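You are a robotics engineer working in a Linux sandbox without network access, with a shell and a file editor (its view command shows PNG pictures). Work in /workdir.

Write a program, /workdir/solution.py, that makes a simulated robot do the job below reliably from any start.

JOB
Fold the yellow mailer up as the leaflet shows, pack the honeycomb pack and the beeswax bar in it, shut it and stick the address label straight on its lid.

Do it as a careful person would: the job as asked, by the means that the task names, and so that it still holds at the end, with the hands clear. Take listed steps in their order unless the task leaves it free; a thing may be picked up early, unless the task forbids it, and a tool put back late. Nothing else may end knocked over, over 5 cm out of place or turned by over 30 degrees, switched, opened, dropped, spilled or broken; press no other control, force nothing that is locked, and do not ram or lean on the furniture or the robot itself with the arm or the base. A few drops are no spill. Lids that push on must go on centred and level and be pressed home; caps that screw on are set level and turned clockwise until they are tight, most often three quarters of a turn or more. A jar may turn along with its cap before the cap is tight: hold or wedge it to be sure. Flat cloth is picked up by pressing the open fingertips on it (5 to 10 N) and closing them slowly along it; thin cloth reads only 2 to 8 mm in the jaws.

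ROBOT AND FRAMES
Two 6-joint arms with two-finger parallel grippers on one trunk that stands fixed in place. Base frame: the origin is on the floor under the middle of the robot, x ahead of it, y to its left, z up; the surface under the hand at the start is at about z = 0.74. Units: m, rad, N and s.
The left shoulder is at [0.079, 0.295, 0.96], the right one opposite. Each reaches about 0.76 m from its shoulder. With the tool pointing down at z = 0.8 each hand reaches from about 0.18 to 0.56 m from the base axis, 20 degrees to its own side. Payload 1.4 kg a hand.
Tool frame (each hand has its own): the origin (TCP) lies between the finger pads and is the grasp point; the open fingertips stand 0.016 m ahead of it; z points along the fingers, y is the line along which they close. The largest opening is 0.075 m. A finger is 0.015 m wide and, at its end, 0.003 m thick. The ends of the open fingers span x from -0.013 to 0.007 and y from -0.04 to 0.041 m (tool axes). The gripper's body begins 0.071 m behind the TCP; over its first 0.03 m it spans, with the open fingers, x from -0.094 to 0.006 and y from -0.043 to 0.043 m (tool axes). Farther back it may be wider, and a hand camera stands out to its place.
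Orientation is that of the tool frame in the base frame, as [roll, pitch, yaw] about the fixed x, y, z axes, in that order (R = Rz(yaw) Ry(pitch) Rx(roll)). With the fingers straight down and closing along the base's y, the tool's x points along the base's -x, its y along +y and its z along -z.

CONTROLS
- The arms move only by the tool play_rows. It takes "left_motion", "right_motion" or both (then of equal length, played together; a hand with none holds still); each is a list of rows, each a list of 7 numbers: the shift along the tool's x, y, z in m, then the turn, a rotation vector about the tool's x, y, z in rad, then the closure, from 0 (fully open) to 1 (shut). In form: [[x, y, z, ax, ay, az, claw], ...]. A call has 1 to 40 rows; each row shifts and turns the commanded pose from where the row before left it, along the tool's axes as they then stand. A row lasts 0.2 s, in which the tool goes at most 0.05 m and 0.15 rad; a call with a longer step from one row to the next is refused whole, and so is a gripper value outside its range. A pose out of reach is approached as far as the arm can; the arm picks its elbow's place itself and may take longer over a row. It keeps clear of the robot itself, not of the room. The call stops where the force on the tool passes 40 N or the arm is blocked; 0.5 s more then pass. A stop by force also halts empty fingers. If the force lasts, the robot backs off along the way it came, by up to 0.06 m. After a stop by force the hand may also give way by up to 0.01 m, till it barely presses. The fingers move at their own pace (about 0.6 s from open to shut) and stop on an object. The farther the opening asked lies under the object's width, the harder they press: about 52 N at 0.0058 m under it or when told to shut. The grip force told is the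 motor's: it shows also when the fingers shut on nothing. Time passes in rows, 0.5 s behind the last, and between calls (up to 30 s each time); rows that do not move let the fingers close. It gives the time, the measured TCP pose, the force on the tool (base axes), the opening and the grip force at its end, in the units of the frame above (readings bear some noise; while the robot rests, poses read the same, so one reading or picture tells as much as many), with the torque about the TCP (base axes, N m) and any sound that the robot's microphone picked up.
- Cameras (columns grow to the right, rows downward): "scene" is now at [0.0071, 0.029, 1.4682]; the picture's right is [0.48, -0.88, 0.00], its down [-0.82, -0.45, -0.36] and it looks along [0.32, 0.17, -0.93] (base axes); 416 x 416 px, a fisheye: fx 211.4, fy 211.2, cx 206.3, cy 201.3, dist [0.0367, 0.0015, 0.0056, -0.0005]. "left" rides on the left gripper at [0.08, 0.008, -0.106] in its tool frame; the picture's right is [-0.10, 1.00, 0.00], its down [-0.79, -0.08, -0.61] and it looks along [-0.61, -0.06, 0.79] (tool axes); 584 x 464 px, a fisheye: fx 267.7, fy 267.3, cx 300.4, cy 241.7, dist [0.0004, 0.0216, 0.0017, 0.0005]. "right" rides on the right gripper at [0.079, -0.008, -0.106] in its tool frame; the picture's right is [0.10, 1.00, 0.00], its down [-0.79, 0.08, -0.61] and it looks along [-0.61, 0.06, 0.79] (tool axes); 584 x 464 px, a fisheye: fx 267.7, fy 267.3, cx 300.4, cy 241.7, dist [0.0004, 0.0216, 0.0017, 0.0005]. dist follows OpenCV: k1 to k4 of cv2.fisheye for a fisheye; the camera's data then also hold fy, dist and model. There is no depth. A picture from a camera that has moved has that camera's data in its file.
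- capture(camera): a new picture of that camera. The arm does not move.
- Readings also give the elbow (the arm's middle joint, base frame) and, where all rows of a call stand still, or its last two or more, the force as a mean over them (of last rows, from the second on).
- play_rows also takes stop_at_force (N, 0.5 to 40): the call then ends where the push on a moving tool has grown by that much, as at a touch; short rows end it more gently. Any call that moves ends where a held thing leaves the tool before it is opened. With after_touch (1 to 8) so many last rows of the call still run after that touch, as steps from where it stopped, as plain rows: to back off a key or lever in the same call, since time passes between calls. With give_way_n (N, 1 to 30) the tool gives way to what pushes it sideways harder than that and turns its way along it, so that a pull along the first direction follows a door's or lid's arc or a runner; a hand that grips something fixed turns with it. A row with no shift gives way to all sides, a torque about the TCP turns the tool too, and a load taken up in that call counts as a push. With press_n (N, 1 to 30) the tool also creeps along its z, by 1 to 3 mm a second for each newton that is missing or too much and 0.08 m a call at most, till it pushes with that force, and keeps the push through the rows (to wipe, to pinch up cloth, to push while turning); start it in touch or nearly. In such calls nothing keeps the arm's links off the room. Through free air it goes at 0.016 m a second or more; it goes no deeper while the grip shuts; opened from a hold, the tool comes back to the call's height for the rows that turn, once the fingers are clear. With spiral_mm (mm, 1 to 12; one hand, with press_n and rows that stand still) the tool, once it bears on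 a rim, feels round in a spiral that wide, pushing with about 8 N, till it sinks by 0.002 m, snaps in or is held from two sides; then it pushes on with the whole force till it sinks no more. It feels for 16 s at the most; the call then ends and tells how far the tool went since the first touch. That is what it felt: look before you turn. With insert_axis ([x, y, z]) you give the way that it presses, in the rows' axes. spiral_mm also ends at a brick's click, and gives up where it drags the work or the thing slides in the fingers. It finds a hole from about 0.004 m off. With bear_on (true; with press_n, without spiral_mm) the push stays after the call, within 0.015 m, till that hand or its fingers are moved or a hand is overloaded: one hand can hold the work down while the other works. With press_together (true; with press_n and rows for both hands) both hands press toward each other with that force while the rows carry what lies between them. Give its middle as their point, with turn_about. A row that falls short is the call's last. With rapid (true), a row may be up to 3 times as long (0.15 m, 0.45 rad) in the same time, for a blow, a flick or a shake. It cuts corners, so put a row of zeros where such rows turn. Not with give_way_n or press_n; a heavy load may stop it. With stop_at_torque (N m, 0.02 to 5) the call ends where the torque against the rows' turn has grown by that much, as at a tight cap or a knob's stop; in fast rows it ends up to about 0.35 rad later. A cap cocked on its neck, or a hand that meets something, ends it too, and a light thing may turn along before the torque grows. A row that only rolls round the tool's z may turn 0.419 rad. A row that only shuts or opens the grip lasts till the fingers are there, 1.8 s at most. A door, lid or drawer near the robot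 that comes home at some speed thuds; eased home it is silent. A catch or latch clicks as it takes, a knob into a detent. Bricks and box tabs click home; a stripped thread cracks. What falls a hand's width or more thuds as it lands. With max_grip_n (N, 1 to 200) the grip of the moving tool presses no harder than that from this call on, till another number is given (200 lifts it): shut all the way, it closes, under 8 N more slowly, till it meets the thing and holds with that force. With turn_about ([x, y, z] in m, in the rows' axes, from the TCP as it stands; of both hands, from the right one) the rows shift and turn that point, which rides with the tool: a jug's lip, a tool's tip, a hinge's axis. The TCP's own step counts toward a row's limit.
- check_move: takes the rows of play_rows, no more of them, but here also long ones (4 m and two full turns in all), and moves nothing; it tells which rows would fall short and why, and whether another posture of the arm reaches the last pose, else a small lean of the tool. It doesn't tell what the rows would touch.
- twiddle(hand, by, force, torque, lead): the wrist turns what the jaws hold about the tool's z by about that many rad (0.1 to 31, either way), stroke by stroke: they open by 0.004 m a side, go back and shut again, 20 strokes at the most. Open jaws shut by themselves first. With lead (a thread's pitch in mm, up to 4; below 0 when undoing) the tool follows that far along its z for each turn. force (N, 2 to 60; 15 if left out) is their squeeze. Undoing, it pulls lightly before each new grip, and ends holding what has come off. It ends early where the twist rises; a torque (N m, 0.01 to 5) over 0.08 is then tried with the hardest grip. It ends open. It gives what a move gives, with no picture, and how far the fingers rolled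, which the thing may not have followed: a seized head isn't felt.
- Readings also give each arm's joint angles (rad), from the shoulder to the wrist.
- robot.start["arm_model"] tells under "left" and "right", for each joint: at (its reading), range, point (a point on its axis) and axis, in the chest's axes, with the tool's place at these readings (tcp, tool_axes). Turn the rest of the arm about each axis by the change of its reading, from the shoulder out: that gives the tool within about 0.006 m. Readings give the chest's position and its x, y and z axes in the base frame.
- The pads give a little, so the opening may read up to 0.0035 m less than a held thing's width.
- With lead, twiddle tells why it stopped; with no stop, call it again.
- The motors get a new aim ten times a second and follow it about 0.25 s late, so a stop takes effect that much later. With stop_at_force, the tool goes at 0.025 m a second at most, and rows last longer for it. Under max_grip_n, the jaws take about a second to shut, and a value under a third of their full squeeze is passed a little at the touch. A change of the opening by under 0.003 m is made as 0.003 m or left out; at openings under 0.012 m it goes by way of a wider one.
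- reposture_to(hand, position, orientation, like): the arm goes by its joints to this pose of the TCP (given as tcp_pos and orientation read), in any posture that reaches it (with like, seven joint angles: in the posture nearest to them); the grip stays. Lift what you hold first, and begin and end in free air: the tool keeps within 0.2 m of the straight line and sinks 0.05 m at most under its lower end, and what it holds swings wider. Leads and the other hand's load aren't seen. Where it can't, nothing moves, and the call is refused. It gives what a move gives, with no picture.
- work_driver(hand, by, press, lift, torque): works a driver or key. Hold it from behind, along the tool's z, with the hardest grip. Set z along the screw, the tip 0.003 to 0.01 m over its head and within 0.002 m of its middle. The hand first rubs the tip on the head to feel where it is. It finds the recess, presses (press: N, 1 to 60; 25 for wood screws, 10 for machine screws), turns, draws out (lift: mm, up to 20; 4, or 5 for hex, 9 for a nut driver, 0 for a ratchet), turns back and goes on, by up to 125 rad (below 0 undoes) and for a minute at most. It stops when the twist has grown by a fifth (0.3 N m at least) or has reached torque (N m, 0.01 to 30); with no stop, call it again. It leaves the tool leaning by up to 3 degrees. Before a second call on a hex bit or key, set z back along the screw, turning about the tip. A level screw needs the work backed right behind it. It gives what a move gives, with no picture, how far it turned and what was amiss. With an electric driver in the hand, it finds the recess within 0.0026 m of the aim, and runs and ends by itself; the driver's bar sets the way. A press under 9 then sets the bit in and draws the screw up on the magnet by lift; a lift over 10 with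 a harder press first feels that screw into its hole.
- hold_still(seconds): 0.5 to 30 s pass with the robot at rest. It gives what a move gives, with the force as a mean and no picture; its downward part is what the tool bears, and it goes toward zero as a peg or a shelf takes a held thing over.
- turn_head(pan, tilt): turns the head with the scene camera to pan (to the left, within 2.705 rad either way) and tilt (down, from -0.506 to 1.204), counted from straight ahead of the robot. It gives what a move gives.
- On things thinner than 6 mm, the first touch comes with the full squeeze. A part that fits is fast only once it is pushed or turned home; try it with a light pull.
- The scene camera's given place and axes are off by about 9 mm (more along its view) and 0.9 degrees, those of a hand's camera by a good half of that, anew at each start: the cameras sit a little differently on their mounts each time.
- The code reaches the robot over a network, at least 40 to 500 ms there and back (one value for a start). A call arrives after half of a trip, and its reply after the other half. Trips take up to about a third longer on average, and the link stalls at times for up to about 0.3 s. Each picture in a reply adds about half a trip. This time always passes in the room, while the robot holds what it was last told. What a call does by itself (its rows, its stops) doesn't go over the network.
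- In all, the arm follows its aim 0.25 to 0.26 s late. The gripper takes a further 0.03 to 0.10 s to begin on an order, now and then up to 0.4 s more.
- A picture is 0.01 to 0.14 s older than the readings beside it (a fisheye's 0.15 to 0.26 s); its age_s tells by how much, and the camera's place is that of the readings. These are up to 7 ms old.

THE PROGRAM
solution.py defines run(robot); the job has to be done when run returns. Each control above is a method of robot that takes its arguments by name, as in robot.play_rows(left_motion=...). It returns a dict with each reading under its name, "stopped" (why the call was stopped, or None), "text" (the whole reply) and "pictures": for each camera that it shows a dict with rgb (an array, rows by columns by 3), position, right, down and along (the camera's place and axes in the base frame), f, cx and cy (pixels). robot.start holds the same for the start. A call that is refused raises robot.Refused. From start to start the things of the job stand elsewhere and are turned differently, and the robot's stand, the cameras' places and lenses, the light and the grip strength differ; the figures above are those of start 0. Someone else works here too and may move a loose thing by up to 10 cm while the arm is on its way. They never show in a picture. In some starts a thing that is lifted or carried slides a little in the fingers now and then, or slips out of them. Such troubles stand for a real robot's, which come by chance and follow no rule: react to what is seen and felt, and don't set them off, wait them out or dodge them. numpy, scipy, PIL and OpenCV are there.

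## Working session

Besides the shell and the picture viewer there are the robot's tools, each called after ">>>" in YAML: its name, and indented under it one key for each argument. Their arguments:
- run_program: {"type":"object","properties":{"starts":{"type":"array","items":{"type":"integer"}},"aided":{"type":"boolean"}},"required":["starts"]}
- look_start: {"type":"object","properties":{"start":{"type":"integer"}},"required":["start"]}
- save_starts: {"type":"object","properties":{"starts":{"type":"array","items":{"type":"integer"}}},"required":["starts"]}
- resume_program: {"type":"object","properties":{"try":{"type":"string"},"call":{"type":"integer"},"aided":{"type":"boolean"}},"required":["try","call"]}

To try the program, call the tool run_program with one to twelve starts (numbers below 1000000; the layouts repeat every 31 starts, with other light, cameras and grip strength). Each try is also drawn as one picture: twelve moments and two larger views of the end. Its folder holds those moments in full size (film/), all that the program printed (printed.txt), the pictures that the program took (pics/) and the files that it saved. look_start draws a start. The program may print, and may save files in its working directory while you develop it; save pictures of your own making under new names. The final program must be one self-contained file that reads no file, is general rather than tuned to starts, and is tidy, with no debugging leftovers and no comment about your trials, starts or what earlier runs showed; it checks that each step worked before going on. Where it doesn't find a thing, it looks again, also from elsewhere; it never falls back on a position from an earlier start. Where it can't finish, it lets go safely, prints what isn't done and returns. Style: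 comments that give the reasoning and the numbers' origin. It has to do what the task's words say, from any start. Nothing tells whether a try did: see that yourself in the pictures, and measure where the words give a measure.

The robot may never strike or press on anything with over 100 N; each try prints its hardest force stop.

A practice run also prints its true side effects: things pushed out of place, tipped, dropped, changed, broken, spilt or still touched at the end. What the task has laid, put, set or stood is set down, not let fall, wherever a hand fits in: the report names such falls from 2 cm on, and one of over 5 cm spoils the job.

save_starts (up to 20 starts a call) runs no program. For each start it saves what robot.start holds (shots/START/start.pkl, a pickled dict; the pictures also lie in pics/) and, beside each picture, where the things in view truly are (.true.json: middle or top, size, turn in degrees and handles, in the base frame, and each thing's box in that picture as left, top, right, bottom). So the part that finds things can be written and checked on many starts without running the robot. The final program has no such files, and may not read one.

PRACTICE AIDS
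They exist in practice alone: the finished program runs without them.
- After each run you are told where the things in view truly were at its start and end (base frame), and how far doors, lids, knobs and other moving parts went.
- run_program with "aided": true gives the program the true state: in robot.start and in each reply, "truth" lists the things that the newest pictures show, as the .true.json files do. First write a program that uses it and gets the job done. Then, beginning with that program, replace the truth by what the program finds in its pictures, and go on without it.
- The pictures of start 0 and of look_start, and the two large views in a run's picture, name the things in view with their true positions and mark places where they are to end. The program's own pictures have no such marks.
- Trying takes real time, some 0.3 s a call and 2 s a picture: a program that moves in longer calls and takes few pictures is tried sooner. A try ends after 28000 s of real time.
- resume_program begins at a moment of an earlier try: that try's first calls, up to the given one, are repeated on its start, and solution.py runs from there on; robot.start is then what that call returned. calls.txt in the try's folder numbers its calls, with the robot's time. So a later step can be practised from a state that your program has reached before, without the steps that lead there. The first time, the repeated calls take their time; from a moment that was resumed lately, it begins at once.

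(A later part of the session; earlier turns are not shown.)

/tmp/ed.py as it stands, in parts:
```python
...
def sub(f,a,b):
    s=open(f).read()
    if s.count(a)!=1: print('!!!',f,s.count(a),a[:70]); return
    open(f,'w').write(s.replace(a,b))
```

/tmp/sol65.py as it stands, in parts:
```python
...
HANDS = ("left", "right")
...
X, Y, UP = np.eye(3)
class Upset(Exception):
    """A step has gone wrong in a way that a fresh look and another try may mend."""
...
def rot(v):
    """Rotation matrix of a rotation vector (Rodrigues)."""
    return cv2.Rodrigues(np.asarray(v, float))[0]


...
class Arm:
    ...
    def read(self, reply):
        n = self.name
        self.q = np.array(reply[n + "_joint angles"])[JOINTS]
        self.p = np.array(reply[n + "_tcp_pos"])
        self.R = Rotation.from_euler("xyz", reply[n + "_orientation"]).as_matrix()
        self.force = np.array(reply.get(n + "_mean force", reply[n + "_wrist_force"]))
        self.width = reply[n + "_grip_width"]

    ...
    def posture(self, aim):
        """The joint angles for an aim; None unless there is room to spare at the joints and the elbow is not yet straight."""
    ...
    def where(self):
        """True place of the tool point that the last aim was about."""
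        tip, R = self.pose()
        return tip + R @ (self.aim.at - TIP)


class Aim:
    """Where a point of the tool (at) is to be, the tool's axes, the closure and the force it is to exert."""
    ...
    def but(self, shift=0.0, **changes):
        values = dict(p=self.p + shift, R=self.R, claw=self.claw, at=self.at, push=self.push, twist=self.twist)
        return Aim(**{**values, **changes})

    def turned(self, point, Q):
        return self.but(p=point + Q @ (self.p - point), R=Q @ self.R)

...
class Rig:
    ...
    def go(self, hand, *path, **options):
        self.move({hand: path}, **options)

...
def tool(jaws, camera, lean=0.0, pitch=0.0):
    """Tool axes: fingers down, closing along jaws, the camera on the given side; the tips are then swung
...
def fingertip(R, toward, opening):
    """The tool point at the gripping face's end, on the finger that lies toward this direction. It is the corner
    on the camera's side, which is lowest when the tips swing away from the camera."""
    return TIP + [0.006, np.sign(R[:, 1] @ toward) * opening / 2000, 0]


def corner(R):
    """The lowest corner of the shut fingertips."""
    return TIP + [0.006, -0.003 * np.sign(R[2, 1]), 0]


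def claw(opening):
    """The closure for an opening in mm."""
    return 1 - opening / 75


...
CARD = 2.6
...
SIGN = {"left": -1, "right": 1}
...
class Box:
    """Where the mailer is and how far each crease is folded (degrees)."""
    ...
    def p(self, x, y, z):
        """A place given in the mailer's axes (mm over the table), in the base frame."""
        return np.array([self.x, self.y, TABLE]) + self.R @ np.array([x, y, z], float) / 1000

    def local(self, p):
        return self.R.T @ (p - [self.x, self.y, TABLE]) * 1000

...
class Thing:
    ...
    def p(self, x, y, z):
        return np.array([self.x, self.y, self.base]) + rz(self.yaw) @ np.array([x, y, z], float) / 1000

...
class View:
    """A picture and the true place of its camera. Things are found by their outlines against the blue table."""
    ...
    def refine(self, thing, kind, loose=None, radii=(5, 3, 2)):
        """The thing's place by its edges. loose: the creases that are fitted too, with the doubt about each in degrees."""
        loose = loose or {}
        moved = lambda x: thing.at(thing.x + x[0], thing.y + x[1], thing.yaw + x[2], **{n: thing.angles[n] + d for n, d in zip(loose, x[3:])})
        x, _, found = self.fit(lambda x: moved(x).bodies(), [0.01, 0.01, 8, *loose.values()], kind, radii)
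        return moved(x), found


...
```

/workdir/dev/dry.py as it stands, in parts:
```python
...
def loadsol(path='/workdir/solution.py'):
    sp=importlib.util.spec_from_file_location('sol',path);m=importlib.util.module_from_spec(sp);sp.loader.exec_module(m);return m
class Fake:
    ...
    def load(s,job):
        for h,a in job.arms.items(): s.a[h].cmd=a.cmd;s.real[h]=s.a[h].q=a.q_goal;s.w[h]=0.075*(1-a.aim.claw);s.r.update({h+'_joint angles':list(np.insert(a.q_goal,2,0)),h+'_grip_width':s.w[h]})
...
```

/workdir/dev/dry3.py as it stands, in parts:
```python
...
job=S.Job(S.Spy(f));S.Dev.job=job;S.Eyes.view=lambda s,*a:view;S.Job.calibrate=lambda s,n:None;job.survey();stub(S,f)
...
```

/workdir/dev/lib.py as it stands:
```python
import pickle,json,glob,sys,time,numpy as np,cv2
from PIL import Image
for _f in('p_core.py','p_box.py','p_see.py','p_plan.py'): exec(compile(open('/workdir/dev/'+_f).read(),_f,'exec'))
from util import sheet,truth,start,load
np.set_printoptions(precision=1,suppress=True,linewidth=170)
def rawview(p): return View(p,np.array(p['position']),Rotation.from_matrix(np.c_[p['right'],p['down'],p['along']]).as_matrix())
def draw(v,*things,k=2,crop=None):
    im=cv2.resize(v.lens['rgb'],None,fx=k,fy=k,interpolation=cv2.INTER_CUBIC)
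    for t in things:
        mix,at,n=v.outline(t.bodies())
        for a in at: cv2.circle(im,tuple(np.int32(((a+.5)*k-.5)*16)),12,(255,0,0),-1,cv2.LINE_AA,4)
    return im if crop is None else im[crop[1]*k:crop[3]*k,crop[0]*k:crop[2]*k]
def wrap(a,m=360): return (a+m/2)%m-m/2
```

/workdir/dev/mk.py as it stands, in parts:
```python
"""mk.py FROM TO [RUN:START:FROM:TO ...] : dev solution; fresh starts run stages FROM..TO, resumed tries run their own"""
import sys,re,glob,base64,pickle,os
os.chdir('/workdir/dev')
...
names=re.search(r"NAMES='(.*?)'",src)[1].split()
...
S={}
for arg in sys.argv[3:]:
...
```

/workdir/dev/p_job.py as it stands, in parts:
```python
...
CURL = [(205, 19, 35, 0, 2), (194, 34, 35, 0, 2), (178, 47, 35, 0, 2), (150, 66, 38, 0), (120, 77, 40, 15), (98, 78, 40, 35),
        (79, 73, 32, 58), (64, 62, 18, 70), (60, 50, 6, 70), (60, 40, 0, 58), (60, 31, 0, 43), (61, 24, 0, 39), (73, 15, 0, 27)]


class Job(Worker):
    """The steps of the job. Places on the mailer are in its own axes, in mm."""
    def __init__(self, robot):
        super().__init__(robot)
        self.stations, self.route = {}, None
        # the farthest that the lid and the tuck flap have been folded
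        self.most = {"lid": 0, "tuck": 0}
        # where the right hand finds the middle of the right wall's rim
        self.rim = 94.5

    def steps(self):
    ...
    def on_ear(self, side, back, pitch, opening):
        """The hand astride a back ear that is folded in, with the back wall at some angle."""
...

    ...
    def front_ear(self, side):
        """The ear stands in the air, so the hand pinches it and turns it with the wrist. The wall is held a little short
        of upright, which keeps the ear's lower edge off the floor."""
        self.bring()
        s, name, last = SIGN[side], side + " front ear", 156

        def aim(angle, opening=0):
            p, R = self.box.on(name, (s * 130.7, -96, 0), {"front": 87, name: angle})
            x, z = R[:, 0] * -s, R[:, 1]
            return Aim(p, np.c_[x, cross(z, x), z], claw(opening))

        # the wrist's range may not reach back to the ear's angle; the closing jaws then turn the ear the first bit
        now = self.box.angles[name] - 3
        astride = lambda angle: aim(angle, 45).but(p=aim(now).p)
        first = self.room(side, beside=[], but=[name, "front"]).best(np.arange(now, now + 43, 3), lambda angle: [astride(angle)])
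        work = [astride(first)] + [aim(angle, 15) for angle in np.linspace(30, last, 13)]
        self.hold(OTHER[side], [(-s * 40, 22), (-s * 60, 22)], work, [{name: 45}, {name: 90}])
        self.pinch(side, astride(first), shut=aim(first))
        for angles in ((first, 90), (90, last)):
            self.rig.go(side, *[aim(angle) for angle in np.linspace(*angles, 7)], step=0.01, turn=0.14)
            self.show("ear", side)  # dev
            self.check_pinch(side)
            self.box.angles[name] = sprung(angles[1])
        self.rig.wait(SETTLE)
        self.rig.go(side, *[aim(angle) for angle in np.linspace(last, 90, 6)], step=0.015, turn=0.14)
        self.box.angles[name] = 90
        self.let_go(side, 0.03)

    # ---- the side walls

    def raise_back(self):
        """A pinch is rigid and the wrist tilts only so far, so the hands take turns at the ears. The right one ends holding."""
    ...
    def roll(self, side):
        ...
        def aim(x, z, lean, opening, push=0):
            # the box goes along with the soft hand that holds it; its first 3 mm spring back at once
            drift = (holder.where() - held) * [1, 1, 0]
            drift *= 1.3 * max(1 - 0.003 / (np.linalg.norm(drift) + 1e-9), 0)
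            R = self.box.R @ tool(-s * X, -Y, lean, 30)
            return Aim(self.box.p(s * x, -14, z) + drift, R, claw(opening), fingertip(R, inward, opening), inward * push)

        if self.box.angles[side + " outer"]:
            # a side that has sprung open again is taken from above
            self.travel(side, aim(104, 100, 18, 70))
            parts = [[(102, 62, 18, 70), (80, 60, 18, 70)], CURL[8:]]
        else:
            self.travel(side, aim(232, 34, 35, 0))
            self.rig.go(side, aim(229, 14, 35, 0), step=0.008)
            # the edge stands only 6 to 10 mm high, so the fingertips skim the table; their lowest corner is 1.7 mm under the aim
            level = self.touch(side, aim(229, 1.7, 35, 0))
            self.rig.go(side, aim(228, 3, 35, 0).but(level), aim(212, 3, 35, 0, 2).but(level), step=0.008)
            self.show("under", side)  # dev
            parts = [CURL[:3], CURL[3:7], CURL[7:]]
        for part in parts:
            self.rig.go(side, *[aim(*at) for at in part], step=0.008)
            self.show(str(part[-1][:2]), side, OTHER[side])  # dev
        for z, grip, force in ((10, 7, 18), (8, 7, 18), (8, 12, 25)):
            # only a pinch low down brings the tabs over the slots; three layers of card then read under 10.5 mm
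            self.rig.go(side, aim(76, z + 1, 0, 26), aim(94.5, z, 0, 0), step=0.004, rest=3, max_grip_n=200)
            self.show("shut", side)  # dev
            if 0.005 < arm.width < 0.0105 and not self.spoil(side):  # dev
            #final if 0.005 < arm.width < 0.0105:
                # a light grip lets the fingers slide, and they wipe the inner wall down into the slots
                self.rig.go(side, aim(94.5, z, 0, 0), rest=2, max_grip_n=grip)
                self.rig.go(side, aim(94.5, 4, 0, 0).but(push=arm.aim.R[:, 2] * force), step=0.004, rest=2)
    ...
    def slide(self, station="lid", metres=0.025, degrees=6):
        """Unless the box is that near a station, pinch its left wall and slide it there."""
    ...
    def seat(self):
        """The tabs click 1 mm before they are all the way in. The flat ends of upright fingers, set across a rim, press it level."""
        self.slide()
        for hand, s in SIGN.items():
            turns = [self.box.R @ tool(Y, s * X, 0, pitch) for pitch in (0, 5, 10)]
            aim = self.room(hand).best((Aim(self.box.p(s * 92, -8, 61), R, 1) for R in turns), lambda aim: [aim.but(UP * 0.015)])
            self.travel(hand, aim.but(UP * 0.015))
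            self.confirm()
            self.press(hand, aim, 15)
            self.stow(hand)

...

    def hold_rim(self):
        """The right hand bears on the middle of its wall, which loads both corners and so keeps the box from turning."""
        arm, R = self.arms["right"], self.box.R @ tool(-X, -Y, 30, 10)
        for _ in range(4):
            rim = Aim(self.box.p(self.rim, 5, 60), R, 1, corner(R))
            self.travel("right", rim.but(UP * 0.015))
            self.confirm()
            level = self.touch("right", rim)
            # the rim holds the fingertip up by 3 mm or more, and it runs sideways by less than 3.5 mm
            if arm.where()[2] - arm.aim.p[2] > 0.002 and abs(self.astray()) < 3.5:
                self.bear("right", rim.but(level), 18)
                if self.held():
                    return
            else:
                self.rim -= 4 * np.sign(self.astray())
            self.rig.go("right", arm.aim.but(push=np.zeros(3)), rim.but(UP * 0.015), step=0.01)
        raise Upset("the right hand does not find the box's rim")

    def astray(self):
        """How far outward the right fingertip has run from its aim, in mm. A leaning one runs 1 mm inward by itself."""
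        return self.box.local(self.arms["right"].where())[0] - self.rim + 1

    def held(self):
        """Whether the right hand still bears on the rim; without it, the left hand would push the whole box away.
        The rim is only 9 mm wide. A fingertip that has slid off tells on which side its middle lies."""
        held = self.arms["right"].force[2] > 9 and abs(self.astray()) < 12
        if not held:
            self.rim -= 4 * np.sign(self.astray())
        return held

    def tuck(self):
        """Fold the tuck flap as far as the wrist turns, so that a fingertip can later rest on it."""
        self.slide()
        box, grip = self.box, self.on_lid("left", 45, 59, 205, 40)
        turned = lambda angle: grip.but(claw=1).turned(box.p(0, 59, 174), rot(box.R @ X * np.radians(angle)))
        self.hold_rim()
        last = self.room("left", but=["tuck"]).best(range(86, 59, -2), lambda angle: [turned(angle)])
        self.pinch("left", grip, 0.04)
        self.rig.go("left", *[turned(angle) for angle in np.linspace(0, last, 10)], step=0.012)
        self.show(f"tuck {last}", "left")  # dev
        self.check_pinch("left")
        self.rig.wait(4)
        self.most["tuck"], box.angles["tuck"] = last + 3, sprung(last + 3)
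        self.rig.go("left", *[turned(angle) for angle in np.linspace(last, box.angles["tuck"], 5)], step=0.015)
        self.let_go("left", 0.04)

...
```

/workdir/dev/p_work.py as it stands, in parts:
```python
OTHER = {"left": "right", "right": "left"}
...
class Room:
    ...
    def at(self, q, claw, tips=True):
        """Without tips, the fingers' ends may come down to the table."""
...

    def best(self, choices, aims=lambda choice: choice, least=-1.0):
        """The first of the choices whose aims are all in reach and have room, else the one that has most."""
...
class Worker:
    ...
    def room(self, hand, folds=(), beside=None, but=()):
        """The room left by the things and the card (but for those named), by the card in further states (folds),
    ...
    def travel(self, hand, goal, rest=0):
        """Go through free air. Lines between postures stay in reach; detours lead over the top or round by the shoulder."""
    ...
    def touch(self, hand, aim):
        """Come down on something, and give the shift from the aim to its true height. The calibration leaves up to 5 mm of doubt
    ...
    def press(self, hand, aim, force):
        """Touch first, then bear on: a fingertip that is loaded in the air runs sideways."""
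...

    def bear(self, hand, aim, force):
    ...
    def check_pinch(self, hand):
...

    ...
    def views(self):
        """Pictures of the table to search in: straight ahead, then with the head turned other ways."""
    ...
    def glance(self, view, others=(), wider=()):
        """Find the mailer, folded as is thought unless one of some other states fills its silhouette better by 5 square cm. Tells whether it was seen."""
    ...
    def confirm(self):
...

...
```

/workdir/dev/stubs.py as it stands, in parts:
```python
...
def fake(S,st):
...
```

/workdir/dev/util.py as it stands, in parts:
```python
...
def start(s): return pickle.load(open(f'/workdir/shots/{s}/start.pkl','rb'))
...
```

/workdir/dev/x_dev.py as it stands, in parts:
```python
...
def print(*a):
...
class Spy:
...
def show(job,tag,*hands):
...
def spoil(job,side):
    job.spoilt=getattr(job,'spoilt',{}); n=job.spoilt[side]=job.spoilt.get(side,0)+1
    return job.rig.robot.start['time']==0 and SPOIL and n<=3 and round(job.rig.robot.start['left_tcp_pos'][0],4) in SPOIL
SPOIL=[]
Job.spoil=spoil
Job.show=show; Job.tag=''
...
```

```bash
cd /workdir/dev; mkdir -p old/67; cp p_*.py x_dev.py old/67/; cat p_see.py | sed -n 1,150p
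```

```text
# A raster over the table, on which pictures and shapes are compared: rows run along x, columns along y.
CELL = 0.0025
CORNER = np.array([0.05, -0.85])
RASTER = np.stack(np.meshgrid(np.arange(400), np.arange(680), indexing="ij"), -1) * CELL + CORNER


def cells(xy):
    """Column and row of places on the table."""
    return ((xy - CORNER) / CELL)[..., ::-1]


def fill(shapes):
    """The cells inside some convex shapes, each given by points on the table."""
    mask = np.zeros(RASTER.shape[:2], np.uint8)
    for shape in shapes:
        cv2.fillConvexPoly(mask, cv2.convexHull(np.int32(cells(shape[:, :2]) * 16)), 1, shift=4)
    return mask > 0


def distance(mask):
    return np.minimum(cv2.distanceTransform(np.uint8(~mask), cv2.DIST_L2, 5) * CELL, 9)


def grown(mask, by):
    return distance(mask) <= by


def warmth(rgb):
    return (rgb[..., 0] - rgb[..., 2]) / (rgb.sum(-1) + 30)


class View:
    """A picture and the true place of its camera. Things are found by their outlines against the blue table."""

    def __init__(self, picture, p, R):
        self.lens, self.p, self.R = picture, p, R
        rgb = cv2.GaussianBlur(picture["rgb"].astype(np.float32), (0, 0), 0.7)
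        # The bluest pixels are the table's; giving it one colour takes the camera's cast and brightness out.
        # The warmth is then -0.13 for the table, -0.05 to 0 for grey and white, and 0.22 for yellow.
        warm = warmth(rgb)
        rgb *= [105, 130, 160] / np.median(rgb[warm < np.percentile(warm, 2) + 0.03], axis=0)
        warm, light = warmth(rgb), rgb.mean(-1)
        # Only white is bright in all three colours. A closing takes out the label's print, which would pass for its edge.
        self.warm, self.paper = warm, cv2.morphologyEx(rgb.min(-1), cv2.MORPH_CLOSE, cv2.getStructuringElement(cv2.MORPH_ELLIPSE, (7, 7)))
        table, yellow = (warm < -0.085) & (light < 190), warm > 0.1
        kinds = {"yellow": (yellow, table), "pale": (~table & (light > 105), table), "dark": (~table & ~yellow & (light < 125), table),
                 "white": (self.paper > 165, self.paper < 155)}
        # 1 where a pixel has the colour of that kind of thing, -1 where it has that of its background
        self.signs = {kind: np.float32(inside) - outside for kind, (inside, outside) in kinds.items()}
        # Inside the box all is yellow, but the goods are some 40 levels brighter than the shade right beside them.
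        self.signs["bright"] = np.clip((light - cv2.GaussianBlur(light, (0, 0), 3.5)) / 15, -1, 1)
        self.maps = {}

    def project(self, points):
        d = (points - self.p) @ self.R
        r = np.hypot(d[..., 0], d[..., 1]) + 1e-9
        angle = np.arctan2(r, d[..., 2])
        scale = angle * np.polyval([*self.lens["dist"][::-1], 1], angle ** 2) / r
        return d[..., :2] * scale[..., None] * [self.lens["f"], self.lens["fy"]] + [self.lens["cx"], self.lens["cy"]]

    def shadow(self, points):
        """Where the rays through some points meet the table."""
        d = points - self.p
        return self.p[:2] + d[..., :2] * (TABLE - self.p[2]) / np.minimum(d[..., 2:], -0.01)

    def pixels(self, image, uv):
        return cv2.remap(image, np.float32(uv), None, cv2.INTER_LINEAR)

    def map(self, kind):
        if kind not in self.maps:
            self.maps[kind] = self.pixels(self.signs[kind], self.project(np.dstack([RASTER, np.full(RASTER.shape[:2], TABLE)])))
        return self.maps[kind]

    def covers(self, *things):
        """The cells of the raster that some things hide from this camera."""
        return fill(self.shadow(body) for thing in things for body in thing.bodies())

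    def agreement(self, box):
        """The area of yellow less that of the table within the mailer's silhouette, in square cm."""
        return self.map("yellow")[self.covers(box)].sum() * CELL ** 2 * 1e4

    def misses(self, thing):
        """How much of the table shows well inside a thing's silhouette, in square cm. Hands in the way do not count."""
        return np.sum(self.map("yellow")[~grown(~self.covers(thing), 0.008)] < -0.5) * CELL ** 2 * 1e4

    def match(self, thing, kind, reach, turns, blind=False, instead=-1):
        """Slide and turn a thing's silhouette to where it is filled and has background all round: the thing there, and a score up to 1.
        The blind cells count as background instead (-1), or not at all (0)."""
        pad = int(reach / CELL)
        signs = np.pad(np.where(blind, np.float32(instead), self.map(kind)), pad)
        best = (-1, thing)
        for turn in turns:
            inside = self.covers(thing.at(thing.x, thing.y, thing.yaw + turn))
            if not inside.any():
                continue
            near = grown(inside, 0.012)
            col, row, width, height = cv2.boundingRect(np.uint8(near))
            template = (inside / inside.sum() - (near & ~inside) / (near & ~inside).sum())[row:row + height, col:col + width]
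            scores = cv2.matchTemplate(signs[row:row + height + 2 * pad, col:col + width + 2 * pad], np.float32(template / 2), cv2.TM_CCORR)
            _, score, _, (dy, dx) = cv2.minMaxLoc(scores)
            if score > best[0]:
                best = (score, thing.at(thing.x + (dx - pad) * CELL, thing.y + (dy - pad) * CELL, thing.yaw + turn))
        return best[1], best[0]

    def outline(self, bodies):
        """Points on the silhouette of some convex bodies, as mixtures of their corners, and the outward normals in the picture."""
        corners = np.vstack(bodies)
        flat, uv = self.shadow(corners), self.project(corners)
        firsts = np.cumsum([0] + [len(body) for body in bodies])
        hulls = [a + cv2.convexHull(np.float32(flat[a:b] * 1000), returnPoints=False)[:, 0] for a, b in zip(firsts, firsts[1:])]
        tail, head = np.concatenate(hulls), np.concatenate([np.roll(hull, -1) for hull in hulls])
        side = (flat[head] - flat[tail]) @ [[0, -1], [1, 0]]
        side /= np.linalg.norm(side, axis=1, keepdims=True) + 1e-12
        counts = np.minimum(np.linalg.norm(uv[head] - uv[tail], axis=1) // 3, 30).astype(int)
        edge = np.repeat(np.arange(len(tail)), counts)
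        mix = np.zeros((len(edge), len(corners)))
        mix[range(len(edge)), head[edge]] = along = np.concatenate([(np.arange(n) + 0.5) / max(n, 1) for n in counts])
        mix[range(len(edge)), tail[edge]] = 1 - along
        points = mix @ corners
        # a point counts where no other body lies within three pixels of it
        beyond = self.shadow(points) + side[edge] * 3 * np.linalg.norm(points - self.p, axis=1, keepdims=True) / self.lens["f"]
        outside = beyond @ side.T > np.sum(flat[tail] * side, 1)
        free = np.logical_or.reduceat(outside, np.cumsum([0] + [len(hull) for hull in hulls[:-1]]), axis=1).all(1)
        at = self.project(points)
        normal = (self.project(points + 1e-3 * (corners[head] - corners[tail])[edge]) - at) @ [[0, 1], [-1, 0]]
        return mix[free], at[free], (normal / np.linalg.norm(normal, axis=1, keepdims=True))[free]

    def edges(self, at, normal, kind, radius):
        """Along each normal, how far off the step from the thing's colour to its background lies, and whether there is one."""
        steps = np.arange(-radius - 3, radius + 3.1, 0.5)
        uv = at[:, None] + steps[:, None] * normal[:, None]
        # shade and shadows change the warmth little; only the white label is better told by its brightness
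        value, sign = self.pixels(self.paper if kind == "white" else self.warm, uv), self.pixels(self.signs[kind], uv)
        slope = (value[:, 4:-8] - value[:, 8:-4]) * (1 - 0.5 * np.abs(steps[6:-6]) / radius)
        slope *= (sign[:, 1:-11] > 0.5) & (sign[:, 11:-1] < -0.5)
        k = slope.argmax(1)
        window = value[np.arange(len(k))[:, None], k[:, None] + np.arange(13)]
        # the edge lies where a sharp step would hold the same amount of the thing's colour
        share = (window - window[:, -1:]) / np.maximum(window[:, :1] - window[:, -1:], 1e-6)
        return steps[k] + (np.clip(share, 0, 1).sum(1) - 0.5) / 2, slope.max(1) > 0

    def fit(self, make, spread, kind, radii):
        """Fit the bodies make(x) to the picture, with x expected about 0 within spread. Gives x, its information
        matrix, and the part of the outline that was found where the fit puts it."""
        spread = np.r_[spread, 0.5]
        x, H, found = np.zeros(len(spread)), np.eye(len(spread)), 0.0
        for radius in radii:
            mix, at, normal = self.outline(make(x[:-1] * spread[:-1]))
```

```bash
cd /workdir/dev; cat > t_back.py <<'E'
from lib import *
for d in sorted(glob.glob('/workdir/runs/06[67]_start*')):
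    V=pickle.load(open(d+'/views.pkl','rb'));o=[]
    for v in [v for v in V if v['tag']=='lr' and v['belief'][3]['back']==90 and v['belief'][3]['left inner']<80]:
        view=View(v['lens'],v['p'],v['R']);b=Box(*v['belief']);T=v['true'][3]
        loose={n:8 for n,a in b.angles.items() if a}
        f,found=view.refine(b,'yellow',loose)
        o.append(f"{f.angles['back']:.1f}/{T['back']:.1f} lid {T['lid']:.1f} front {f.angles['front']:.1f}/{T['front']:.1f} f{found:.2f}")
    print(d[-12:],' | '.join(o))
E
python3 t_back.py
```

```text
s/066_start1 89.7/88.9 lid -0.0 front 90.1/85.7 f0.71
/066_start11 90.5/89.0 lid 0.2 front 90.1/86.3 f0.76
/066_start16 90.1/89.2 lid 0.0 front 90.1/86.7 f0.81
s/066_start2 89.9/88.7 lid 0.1 front 90.1/86.4 f0.78 | 86.1/43.7 lid 0.1 front 90.1/85.8 f0.68 | 89.2/87.5 lid 0.0 front 90.1/85.8 f0.80
/066_start22 90.9/89.6 lid -0.1 front 90.1/84.7 f0.78
/066_start23 89.8/88.8 lid 0.0 front 90.1/86.5 f0.72
/066_start32 89.8/88.8 lid 0.0 front 90.1/86.5 f0.73
/066_start42 91.0/89.5 lid 0.1 front 90.1/86.3 f0.69
066_start500 91.2/90.0 lid -0.0 front 90.1/85.2 f0.71
/066_start53 88.9/88.5 lid 0.1 front 90.0/84.9 f0.69
066_start777 89.9/88.8 lid 0.1 front 90.1/86.6 f0.78
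s/066_start9 89.8/88.6 lid 0.1 front 90.1/86.4 f0.77
/067_start11 89.7/88.7 lid 0.1 front 90.1/85.2 f0.74
067_start118 82.3/81.8 lid -0.0 front 90.2/86.9 f0.76 | 85.7/38.8 lid -0.4 front 90.0/86.3 f0.69 | 83.7/83.3 lid -0.4 front 90.1/86.3 f0.78 | 85.4/45.2 lid 0.1 front 90.0/85.7 f0.67 | 90.8/89.7 lid 0.1 front 90.1/85.7 f0.78 | 85.3/45.4 lid 0.2 front 90.0/79.7 f0.64 | 90.6/89.7 lid 0.2 front 90.0/79.7 f0.73 | 86.7/45.5 lid 0.2 front 90.1/77.4 f0.67
/067_start16 89.1/88.1 lid 0.1 front 90.0/86.3 f0.82
/067_start23 90.5/89.4 lid -0.0 front 90.2/86.7 f0.72
/067_start32 90.2/89.2 lid 0.0 front 90.1/86.6 f0.73
/067_start42 86.9/85.6 lid -0.0 front 90.0/85.6 f0.70
/067_start63 89.9/88.9 lid 0.0 front 90.1/86.2 f0.72
/067_start66 88.0/87.0 lid 0.0 front 90.1/84.7 f0.71
/067_start71 89.1/88.0 lid 0.0 front 90.1/85.9 f0.78
/067_start84 90.3/89.3 lid -0.0 front 90.1/86.1 f0.72
/067_start92 91.6/90.1 lid -0.0 front 90.1/86.3 f0.70
/067_start95 91.2/90.2 lid 0.0 front 90.1/85.7 f0.74
```

```bash
cd /workdir/dev; cat dry3.py; cat stubs.py | head -70; cat p_box.py | sed -n 1,112p
```

```text
"""dry3.py RUN:START [TO]: whole job kinematically, from the survey view of a run; looks are stubbed"""
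from stubs import *
S=loadsol();r,st=sys.argv[1].split(':');d=f'/workdir/runs/{int(r):03d}_start{st}';f=fake(S,st)
P=pickle.load(open(d+'/plan.pkl','rb'));view=S.View(P['lens'],P['p'],P['R']);view.source=('scene',None,None)
job=S.Job(S.Spy(f));S.Dev.job=job;S.Eyes.view=lambda s,*a:view;S.Job.calibrate=lambda s,n:None;job.survey();stub(S,f)
for name,(_,g) in list(zip(S.NAMES,job.steps()))[1:]:
    job.tag=name;S.print('==',name);g()
    if sys.argv[2:]==[name]: break
finish(S,job,f)
import sys,os,pickle,time,io,zlib,numpy as np
sys.path.insert(0,'/workdir/dev')
from dry import *
from scipy.spatial import cKDTree
def fake(S,st):
    f=Fake(S,pickle.load(open(f'/workdir/shots/{int(st)%31}/start.pkl','rb')))
    f.r.update(left_finger_force=0,right_finger_force=0);pr=f.play_rows;f.held=0
    def play(**k):
        o=pr(**k);o['heard']='click, click' if k.get('max_grip_n')==7 else None
        for h in S.HANDS:
            a=f.a[h]
            if o[h+'_grip_width']<1e-4 and hasattr(a,"last") and (abs(a.last.p[1])<0.5 or h=="left" and f.held): o[h+'_grip_width']=f.held if h=='left' and f.held else 0.002*f.pinched[h]
        return o
    f.play_rows=play;f.pinched=dict(left=0,right=0);return f
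class V:
    source=('scene',)
    def fit(s,make,spread,*a): make(np.zeros(len(spread))); return np.zeros(len(spread)),None,1.0
    def misses(s,t): return 0
    def agreement(s,box): return box.angles['lid']
def stub(S,f):
    S.Eyes.view=lambda s,*a:V();S.Job.calibrate=lambda s,n:None
    S.Job.locate=lambda s,view,box,*a,**k:(box,1.0,box.angles);S.Job.spot=lambda s,v,n,r:s.things[n].at(s.things[n].x,s.things[n].y,s.things[n].yaw)
    def wrapm(name,before=None,after=None):
        g=getattr(S.Job,name)
        def w(s,*a,**k):
            if before: before(*a)
            o=g(s,*a,**k)
            if after: after(*a)
            return o
        setattr(S.Job,name,w)
    wrapm('take',lambda n,g:setattr(f,'held',S.THINGS[n][0][1]/1000-0.002));wrapm('put',None,lambda *a:setattr(f,'held',0))
    S.Job.boxed=lambda s,v,n:s.things[n] if s.things[n].base==S.FLOOR else None
    def rim(s):
        R=s.box.R@S.tool(-S.X,-S.Y,30,10);a=S.Aim(s.box.p(94.5,5,60),R,1,S.corner(R));s.travel('right',a.but(S.UP*0.015));s.rig.go('right',a.but(push=-S.UP*0.01))
    S.Job.hold_rim=rim;S.Job.held=lambda s:True
    wrapm('roll',lambda h,*a:f.pinched.update({h:4}),lambda h,*a:f.pinched.update({h:0}))
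    wrapm('pinch',lambda h,*a:f.pinched.update({h:1}));wrapm('let_go',lambda h,*a:f.pinched.update({h:0}))
def finish(S,job,f):
    print('time',round(f.t),'calls',f.n)
    pickle.dump(dict(rec=S.Dev.rec,err={h:a.err for h,a in job.arms.items()}),open('rec.pkl','wb'))
    worst={}
    for r in S.Dev.rec:
        P=[job.arms[h].shape(r['q'][h],1-r['w'][h]/0.075) for h in S.HANDS]
        d=min(cKDTree(P[0]).query(P[1],distance_upper_bound=.1)[0].min(),.1);t=min(cKDTree(S.TRUNK).query(np.vstack(P),distance_upper_bound=.1)[0].min(),.1)
        worst[r['tag']]=np.minimum(worst.get(r['tag'],1),[d,t])
    print('hands/trunk',' '.join(f'{k}:{v[0]*1000:.0f}/{v[1]*1000:.0f}' for k,v in worst.items()))
    print(os.popen('grep "^==\\|reach\\|tight\\|stations\\|RETRY\\|Trying\\|grip\\|nudge" log.txt | cut -c1-110 | sed "s/np.float64//g"').read().replace('\n','; '))


# The blank as it lies flat, in mm: x to its right, y toward the lid, origin in the middle of the floor.
# Each panel: its parent, a point of its crease, the way it points from there, and its outline.
CARD = 2.6
PANELS = {
    "floor": (None, (0, 0), (0, 1), [(-98, -59), (98, -59), (98, 59), (-98, 59)]),
    "front": ("floor", (0, -59), (0, -1), [(-94.7, -59), (-94.7, -116.5), (94.7, -116.5), (94.7, -59)]),
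    "back": ("floor", (0, 59), (0, 1), [(94.7, 59), (94.7, 117), (-94.7, 117), (-94.7, 59)]),
    "lid": ("back", (0, 117), (0, 1), [(87, 117), (87, 231.7), (-87, 231.7), (-87, 117)]),
    "tuck": ("lid", (0, 231.7), (0, 1), [(82.5, 231.7), (82.5, 262), (80, 274), (74, 281), (64, 284), (-64, 284),
                                         (-74, 281), (-80, 274), (-82.5, 262), (-82.5, 231.7)]),
}
SIDE_PANELS = {
    "front ear": ("front", (94.7, -88), [(94.7, -114.8), (123, -113.2), (148.5, -100), (148.5, -62), (94.7, -62)]),
    "back ear": ("back", (94.7, 88), [(94.7, 62), (148.5, 62), (148.5, 100), (123, 113.2), (94.7, 114.8)]),
    "wing": ("lid", (87, 188), [(87, 119.5), (100, 123.5), (110, 131), (122, 146), (135.5, 168), (135.5, 209), (87, 225.5)]),
    "outer": ("floor", (98, 0), [(98, -60.5), (156, -60.5), (156, 60.5), (98, 60.5)]),
    "top": ("outer", (156, 0), [(156, -56.5), (163, -56.3), (163, 56.3), (156, 56.5)]),
    "inner": ("top", (163, 0), [(163, -56.3), (218, -53.5), (218, 53.5), (163, 56.3)]),
}
SIGN = {"left": -1, "right": 1}
for _side, _s in SIGN.items():
    for _name, (_parent, _at, _outline) in SIDE_PANELS.items():
        PANELS[f"{_side} {_name}"] = (f"{_side} {_parent}" if _parent in SIDE_PANELS else _parent, (_s * _at[0], _at[1]), (_s, 0),
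                                      [(_s * x, y) for x, y in _outline[::_s]])
SLABS = [(name, np.array([(x, y, z) for x, y in outline for z in (-CARD / 2, CARD / 2)])) for name, (*_, outline) in PANELS.items()]
SLABS += [(side + " inner", block((s * 218, s * 220.5), (t * 21, t * 41), (-CARD / 2, CARD / 2))) for side, s in SIGN.items() for t in (-1, 1)]
FACES = {name: skin([(x, y, z) for x, y in panel[3] for z in (-0.1, 0.1)], 5) for name, panel in PANELS.items()}


class Box:
    """Where the mailer is and how far each crease is folded (degrees)."""

    def __init__(self, x, y, yaw, angles=None):
        self.x, self.y, self.yaw = x, y, yaw
        self.angles = dict.fromkeys(PANELS, 0.0) if angles is None else dict(angles)

    @property
    def R(self):
        return rz(self.yaw)

    def p(self, x, y, z):
        """A place given in the mailer's axes (mm over the table), in the base frame."""
        return np.array([self.x, self.y, TABLE]) + self.R @ np.array([x, y, z], float) / 1000

    def local(self, p):
        return self.R.T @ (p - [self.x, self.y, TABLE]) * 1000

    def frames(self, angles=None):
        """For each panel the turn and shift that take the flat card's middle plane to the mailer's axes."""
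        angles = {**self.angles, **(angles or {})}
        frames = {"floor": (np.eye(3), np.array([0, 0, CARD / 2]))}
        for name, (parent, at, out, _) in PANELS.items():
            if parent:
                R, t = frames[parent]
                Q, at = rot(np.array([out[1], -out[0], 0]) * np.radians(angles[name])), np.array([*at, 0])
                frames[name] = (R @ Q, t + R @ (at - Q @ at))
        return frames

    def on(self, name, point, angles=None):
        """A point of a panel (as given on the flat blank) and the panel's axes, in the base frame."""
        R, t = self.frames(angles)[name]
        return self.p(*(R @ np.array(point, float) + t)), self.R @ R

    def at(self, x, y, yaw, **angles):
        return Box(x, y, yaw, {**self.angles, **angles})

    def bodies(self):
        """The corners of each convex part, in the base frame."""
        frames, R, middle = self.frames(), self.R, self.p(0, 0, 0)
        return [(corners @ frames[name][0].T + frames[name][1]) @ R.T / 1000 + middle for name, corners in SLABS]

    def standing(self, angles=None, but=()):
        """Points on all the card that stands clear of the table."""
        points = np.vstack([FACES[name] @ R.T + t for name, (R, t) in self.frames(angles).items() if name == "floor" or name not in but])
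        return points[points[:, 2] > 12] @ self.R.T / 1000 + self.p(0, 0, 0)

    def spots(self):
        """Places (mailer's axes) where a fingertip can press: on card that lies flat, away from edges and from what stands."""
        frames = self.frames()
        flat = np.zeros((420, 460), np.uint8)
        for name, (*_, outline) in PANELS.items():
            if frames[name][0][2, 2] > 0.99:
                cv2.fillPoly(flat, [np.int32(outline) + [230, 125]], 1)
        inside = cv2.distanceTransform(flat, cv2.DIST_L2, 5)
        spots = np.array([(x, y, CARD) for x in range(-210, 211, 15) for y in range(-105, 280, 15) if inside[y + 125, x + 230] > 22])
        standing = self.standing()
        if len(standing):
            tree = cKDTree((standing - self.p(0, 0, 0)) @ self.R[:, :2] * 1000)
            spots = spots[tree.query(spots[:, :2])[0] > 70]
        return spots


class Thing:
    """A block that stands on the table: its middle, the way its length points, and its size in mm."""

    def __init__(self, x, y, yaw, size, base=TABLE):
        self.x, self.y, self.yaw, self.size, self.base = x, y, yaw, size, base

    def p(self, x, y, z):
        return np.array([self.x, self.y, self.base]) + rz(self.yaw) @ np.array([x, y, z], float) / 1000

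    def at(self, x, y, yaw):
        return Thing(x, y, yaw, self.size, self.base)

    def bodies(self):
        length, width, height = self.size
        return [block((-length / 2, length / 2), (-width / 2, width / 2), (0, height)) @ rz(self.yaw).T / 1000 + self.p(0, 0, 0)]

    def points(self):
        return skin(self.bodies()[0], 0.006)
```

```bash
cd /workdir/dev; cat > t_pitch.py <<'E'
from stubs import *
S=loadsol();f=fake(S,3);job=S.Job(S.Spy(f))
A={n:90 for n in('back','front','left back ear','right back ear','left front ear','right front ear')}
for x in(0.37,0.385,0.41,0.44):
    for y in(-0.1,-0.03,0.05,0.16):
        job.box=S.Box(x,y,-90).at(x,y,-90,**A);room=job.room('right',beside=[],but=S.PANELS);o=[]
        for p in(47,52,57,62,67):
            a=job.on_ear('right',90,p,0);q=job.arms['right'].posture(a)
            o.append('  - ' if q is None else f'{room.at(q,1,False):4.1f}')
        print(x,y,*o)
print(np.degrees(job.arms['right'].range))
E
python3 t_pitch.py; grep -h stations ../runs/06[67]*/log.txt | sed 's/np.float64//g' | sort | uniq | cut -c1-70
```

```text
0.37 -0.1  1.1  1.1  1.1  0.3   - 
0.37 -0.03  1.1  1.1  1.1  0.3 -0.5
0.37 0.05  1.1  1.1  1.1  0.3 -0.5
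0.37 0.16  1.1  1.1  1.1  0.3 -0.5
0.385 -0.1  1.1  1.1  1.1  0.3 -0.5
0.385 -0.03  1.1  1.1  1.1  0.3 -0.5
0.385 0.05  1.1  1.1  1.1  0.3 -0.5
0.385 0.16  1.1  1.1  1.1  0.3 -0.5
0.41 -0.1  1.1  1.1  1.1  0.3 -0.5
0.41 -0.03  1.1  1.1  1.1  0.3 -0.5
0.41 0.05  1.1  1.1  1.1  0.3 -0.5
0.41 0.16  1.1  1.1  1.1  0.3 -0.5
0.44 -0.1  1.1  1.1  1.1  0.3 -0.5
0.44 -0.03  1.1  1.1  1.1  0.3 -0.5
0.44 0.05  1.1  1.1  1.1  0.3 -0.5
0.44 0.16  1.1  1.1  1.1  0.3 -0.5
[[-148.  173.]
 [ -88.  118.]
 [   2.  175.]
 [ -88.   88.]
 [   2.  178.]
 [-118.  118.]]
stations [((0.385), (0.06)), ((0.385), (0.175)), ((0.39), (0.07))]
stations [((0.385), (0.065)), ((0.385), (0.185)), ((0.39), (0.07))]
stations [((0.39), (-0.055)), ((0.39), (0.0)), ((0.39), (0.07))]
stations [((0.39), (-0.06)), ((0.38), (0.005)), ((0.39), (0.07))]
stations [((0.395), (-0.03)), ((0.38), (-0.005)), ((0.39), (0.07))]
stations [((0.4), (-0.005)), ((0.4), (0.105)), ((0.39), (0.07))]
stations [((0.4), (-0.01)), ((0.395), (0.1)), ((0.39), (0.07))]
stations [((0.4), (-0.01)), ((0.4), (0.105)), ((0.39), (0.07))]
stations [((0.4), (-0.02)), ((0.395), (-0.01)), ((0.39), (0.07))]
stations [((0.4), (-0.02)), ((0.4), (0.075)), ((0.39), (0.07))]
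stations [((0.4), (-0.025)), ((0.4), (-0.005)), ((0.39), (0.07))]
stations [((0.4), (0.025)), ((0.38), (0.095)), ((0.39), (0.07))]
stations [((0.4), (0.065)), ((0.39), (0.075)), ((0.39), (0.07))]
stations [((0.41), (0.015)), ((0.415), (0.015)), ((0.41), (0.07))]
stations [((0.41), (0.025)), ((0.415), (0.025)), ((0.41), (0.07))]
stations [((0.415), (-0.09)), ((0.415), (-0.055)), ((0.415), (0.07))]
stations [((0.415), (-0.095)), ((0.415), (-0.05)), ((0.415), (0.07))]
stations [((0.415), (0.035)), ((0.415), (0.035)), ((0.41), (0.07))]
stations [((0.42), (-0.095)), ((0.42), (-0.05)), ((0.415), (0.07))]
stations [((0.42), (-0.095)), ((0.42), (-0.055)), ((0.415), (0.07))]
```

```bash
cd /workdir/dev; cat /tmp/ed.py; cat > /tmp/e68.py <<'E'
exec(open('/tmp/ed.py').read())
J='/workdir/dev/p_job.py'
sub(J,'''        (79, 73, 32, 58), (64, 62, 18, 70), (60, 50, 6, 70), (60, 40, 0, 58), (60, 31, 0, 43), (61, 24, 0, 39), (73, 15, 0, 27)]
''','''        (79, 73, 32, 58), (64, 62, 18, 70), (60, 50, 6, 70), (60, 40, 0, 58), (60, 31, 0, 43), (61, 24, 0, 39), (73, 15, 0, 27)]
# A side that has sprung open is taken from above. The outer finger sets the outer wall upright before the inner one comes down.
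RECURL = [(75, 83, 45, 75), (62, 70, 43, 57, 3), (60, 52, 22, 47, 1.5), (60, 40, 8, 44)]
''')
sub(J,'''            # a side that has sprung open again is taken from above
            self.travel(side, aim(104, 100, 18, 70))
            parts = [[(102, 62, 18, 70), (80, 60, 18, 70)], CURL[8:]]
''','''            self.travel(side, aim(110, 118, 45, 75))
            parts = [RECURL[:2], RECURL[2:] + CURL[10:]]
''')
sub(J,'''((10, 7, 18), (8, 7, 18), (8, 12, 25))''','''((10, 7, 18), (8, 9, 20), (16, 14, 25))''')
sub(J,'''            self.check_pinch(side)
            side = OTHER[side]
''','''            self.check_pinch(side)
            side = OTHER[side]
        # An ear may slide in the fingers. A wall that stays short would hold the ears too high for the side to be rolled over them.
        if self.glance(self.eyes.view()) and self.seeming["back"] < 87:
            hinge, aim = self.box.p(0, 59, CARD / 2), self.arms["right"].aim
            # after 11 degrees more, the hand's body would be down at the table
            more = np.radians(np.linspace(0, min(90 - self.seeming["back"], 11), 4))
            self.rig.go("right", *[aim.turned(hinge, rot(self.box.R @ X * b)) for b in more], step=0.008)
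            self.show("topped", "right")  # dev
''')
sub(J,'''        """The tabs click 1 mm before they are all the way in. The flat ends of upright fingers, set across a rim, press it level."""
        self.slide()
        for hand, s in SIGN.items():
            turns = [self.box.R @ tool(Y, s * X, 0, pitch) for pitch in (0, 5, 10)]
            aim = self.room(hand).best((Aim(self.box.p(s * 92, -8, 61), R, 1) for R in turns), lambda aim: [aim.but(UP * 0.015)])
            self.travel(hand, aim.but(UP * 0.015))
            self.confirm()
            self.press(hand, aim, 15)
''','''        """The tabs click 1 mm before they are all the way in. The fingers' straight ends, set across a rim, press it level.
        The hand leans away from the lid, or its wrist would come down on the tuck flap."""
        self.slide()
        for hand, s in SIGN.items():
            turns = [self.box.R @ tool(Y, s * X, lean, pitch) for pitch in (0, 5, 10) for lean in (15, 20)]
            aim = self.room(hand).best((Aim(self.box.p(s * 92, -4, 61), R, 1) for R in turns), lambda aim: [aim.but(UP * 0.015)])
            self.travel(hand, aim.but(UP * 0.015))
            self.confirm()
            self.press(hand, aim, 18)
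''')
sub(J,'''        # where the right hand finds the middle of the right wall's rim
        self.rim = 94.5
''','''        # where the right hand tries for the middle of the right wall's rim, the likeliest place first
        self.rims = [94.5, 98.5, 90.5, 102.5, 86.5]
''')
a=open(J).read();i=a.index('    def hold_rim(self):');j=a.index('    def tuck(self):')
a=a[:i]+'''    def hold_rim(self):
        """The right hand bears on the middle of its wall, which loads both corners and so keeps the box from turning."""
        arm, R = self.arms["right"], self.box.R @ tool(-X, -Y, 30, 10)
        for _ in range(len(self.rims)):
            rim = Aim(self.box.p(self.rims[0], 5, 60), R, 1, corner(R))
            self.travel("right", rim.but(UP * 0.015))
            self.confirm()
            level = self.touch("right", rim)
            # the rim's top holds the fingertip up by about 6 mm; at its edges it is less, and the fingertip runs sideways
            if arm.where()[2] - arm.aim.p[2] > (0.002 if abs(self.astray()) < 3.5 else 0.005):
                self.bear("right", rim.but(level), 18)
                if self.held():
                    return
            else:
                self.miss_rim()
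            self.rig.go("right", arm.aim.but(push=np.zeros(3)), rim.but(UP * 0.015), step=0.01)
        raise Upset("the right hand does not find the box's rim")

    def astray(self):
        """How far outward the right fingertip has run from its aim, in mm. A leaning one runs 1 mm inward by itself."""
        return self.box.local(self.arms["right"].where())[0] - self.rims[0] + 1

    def miss_rim(self):
        """The rim is only 9 mm wide. A fingertip that has slid off it tells on which side its middle lies."""
        way, missed = np.sign(self.astray()) * (abs(self.astray()) > 3), self.rims[0]
        self.rims = sorted(self.rims[1:], key=lambda x: (x - missed) * way > 0) + [missed]

    def held(self):
        """Whether the right hand still bears on the rim; without it, the left hand would push the whole box away."""
        if self.arms["right"].force[2] > 9 and abs(self.astray()) < 12:
            return True
        self.miss_rim()
        return False

'''+a[j:]
open(J,'w').write(a)
E
python3 /tmp/e68.py; grep -n "self.rim\b" p_*.py; grep -n "left_tcp_pos" ../runs/067_start*/printed.txt | head -3; python3 - <<'E'
import pickle,glob
for s in (0,1,2,3,4,5): print(s,pickle.load(open(f'/workdir/shots/{s}/start.pkl','rb'))['left_tcp_pos'])
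E
ls ../runs/067_start63
```

```text
import sys
def sub(f,a,b):
    s=open(f).read()
    if s.count(a)!=1: print('!!!',f,s.count(a),a[:70]); return
    open(f,'w').write(s.replace(a,b))
0 [0.3228, 0.2261, 0.9555]
1 [0.321, 0.2316, 0.9557]
2 [0.2968, 0.1519, 1.025]
3 [0.3417, 0.2598, 0.9557]
4 [0.3098, 0.1258, 0.9869]
5 [0.2339, 0.4894, 0.998]
calls.txt
film
film.png
log.txt
pics
plan.pkl
printed.txt
rec.pkl
solution.py
state_bring.pkl
state_close.pkl
state_end.pkl
state_find.pkl
state_front.pkl
state_label.pkl
state_lbe.pkl
state_lfe.pkl
state_lr.pkl
state_pack.pkl
state_rbe.pkl
state_rfe.pkl
state_rr.pkl
state_seat.pkl
state_tuck.pkl
state_turn.pkl
state_wings.pkl
views.pkl
```

```bash
cd /workdir/dev; cat > /tmp/e68b.py <<'E'
exec(open('/tmp/ed.py').read())
D='/workdir/dev/x_dev.py'
sub(D,'''    return job.rig.robot.start['time']==0 and SPOIL and n<=3 and round(job.rig.robot.start['left_tcp_pos'][0],4) in SPOIL
SPOIL=[]
''','''    hit=SPOIL and n<=3 and kind(job)==HANDS.index(side)
    if hit: print('Trying a spoilt lock')
    return hit
SPOIL=True
kind=lambda job:round(job.rig.robot.start['left_tcp_pos'][0]*1e4)%4
_on_ear=Job.on_ear
def on_ear(job,side,back,pitch,opening):
    if SPOIL and kind(job)==2 and back>81: back,pitch=81,pitch-(back-81)
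    return _on_ear(job,side,back,pitch,opening)
Job.on_ear=on_ear
''')
E
python3 /tmp/e68b.py; python3 mk.py find label; python3 - <<'E'
import pickle,glob
print([(s,round(pickle.load(open(f'/workdir/shots/{s}/start.pkl','rb'))['left_tcp_pos'][0]*1e4)%4) for s in range(31)])
E
cat > t_recurl.py <<'E'
from stubs import *
S=loadsol();f=fake(S,3);job=S.Job(S.Spy(f))
for x,y in((0.385,0.185),(0.385,0.06),(0.39,-0.06),(0.42,-0.095),(0.415,0.035),(0.44,0.16)):
  for side,s in S.SIGN.items():
    job.box=S.Box(x,y,-90);room=job.room(side,beside=[],but=S.PANELS);o=[]
    for X_,z,lean,op,*_ in [(110,118,45,75)]+S.RECURL+S.CURL[3:6]:
        R=job.box.R@S.tool(-s*S.X,-S.Y,lean,30);a=S.Aim(job.box.p(s*X_,-14,z),R,S.claw(op),S.fingertip(R,job.box.R@(-s*S.X),op));q=job.arms[side].posture(a)
        o.append('  - ' if q is None else f'{room.at(q,a.claw,False):4.1f}')
    print(x,y,side[0],*o)
E
python3 t_recurl.py; python3 dry3.py 67:16 pack
```

```text
[(0, 0), (1, 2), (2, 0), (3, 1), (4, 2), (5, 3), (6, 1), (7, 1), (8, 0), (9, 1), (10, 0), (11, 2), (12, 0), (13, 3), (14, 1), (15, 3), (16, 3), (17, 1), (18, 3), (19, 2), (20, 1), (21, 0), (22, 3), (23, 3), (24, 0), (25, 0), (26, 2), (27, 2), (28, 2), (29, 0), (30, 0)]
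0.385 0.185 l  1.1  1.1  1.1  1.1  1.1  1.1  1.1  1.1
0.385 0.185 r  1.1  1.1  1.1  1.1  1.1  1.1  1.1  1.1
0.385 0.06 l  1.1  1.1  1.1  1.1  1.1  1.1  1.1  1.1
0.385 0.06 r  1.1  1.1  1.1  1.1  1.1  1.1  1.1  1.1
0.39 -0.06 l  1.1  1.1  1.1  1.1  1.1  1.1  1.1  1.1
0.39 -0.06 r  1.1  1.1  1.1  1.1  1.1  1.1  1.1  1.1
0.42 -0.095 l  1.1  1.1  1.1  1.1  1.1  1.1  1.1  1.1
0.42 -0.095 r  1.1  1.1  1.1  1.1  1.1  1.1  1.1  1.1
0.415 0.035 l  1.1  1.1  1.1  1.1  1.1  1.1  1.1  1.1
0.415 0.035 r  1.1  1.1  1.1  1.1  1.1  1.1  1.1  1.1
0.44 0.16 l  1.1  1.1  1.1  1.1  1.1  1.1  1.1  1.1
0.44 0.16 r  1.1  1.1  1.1  1.1  1.1  1.1  1.1  1.1
time 610 calls 227
hands/trunk :100/100 bring:100/78 rbe:41/100 front:37/41 lfe:43/100 lbe:43/100 rfe:26/100 lr:27/81 rr:29/47 seat:100/100 pack:100/65
stations [((0.4), (0.065)), ((0.39), (0.075)), ((0.39), np.f; == bring; == rbe; == front; == lfe; == lbe; == rfe; tight left 0.6; == lr; == rr; == seat; == pack; grip (40, 1); tight left 0.3; tight left 0.3; grip (40, 1); 
```

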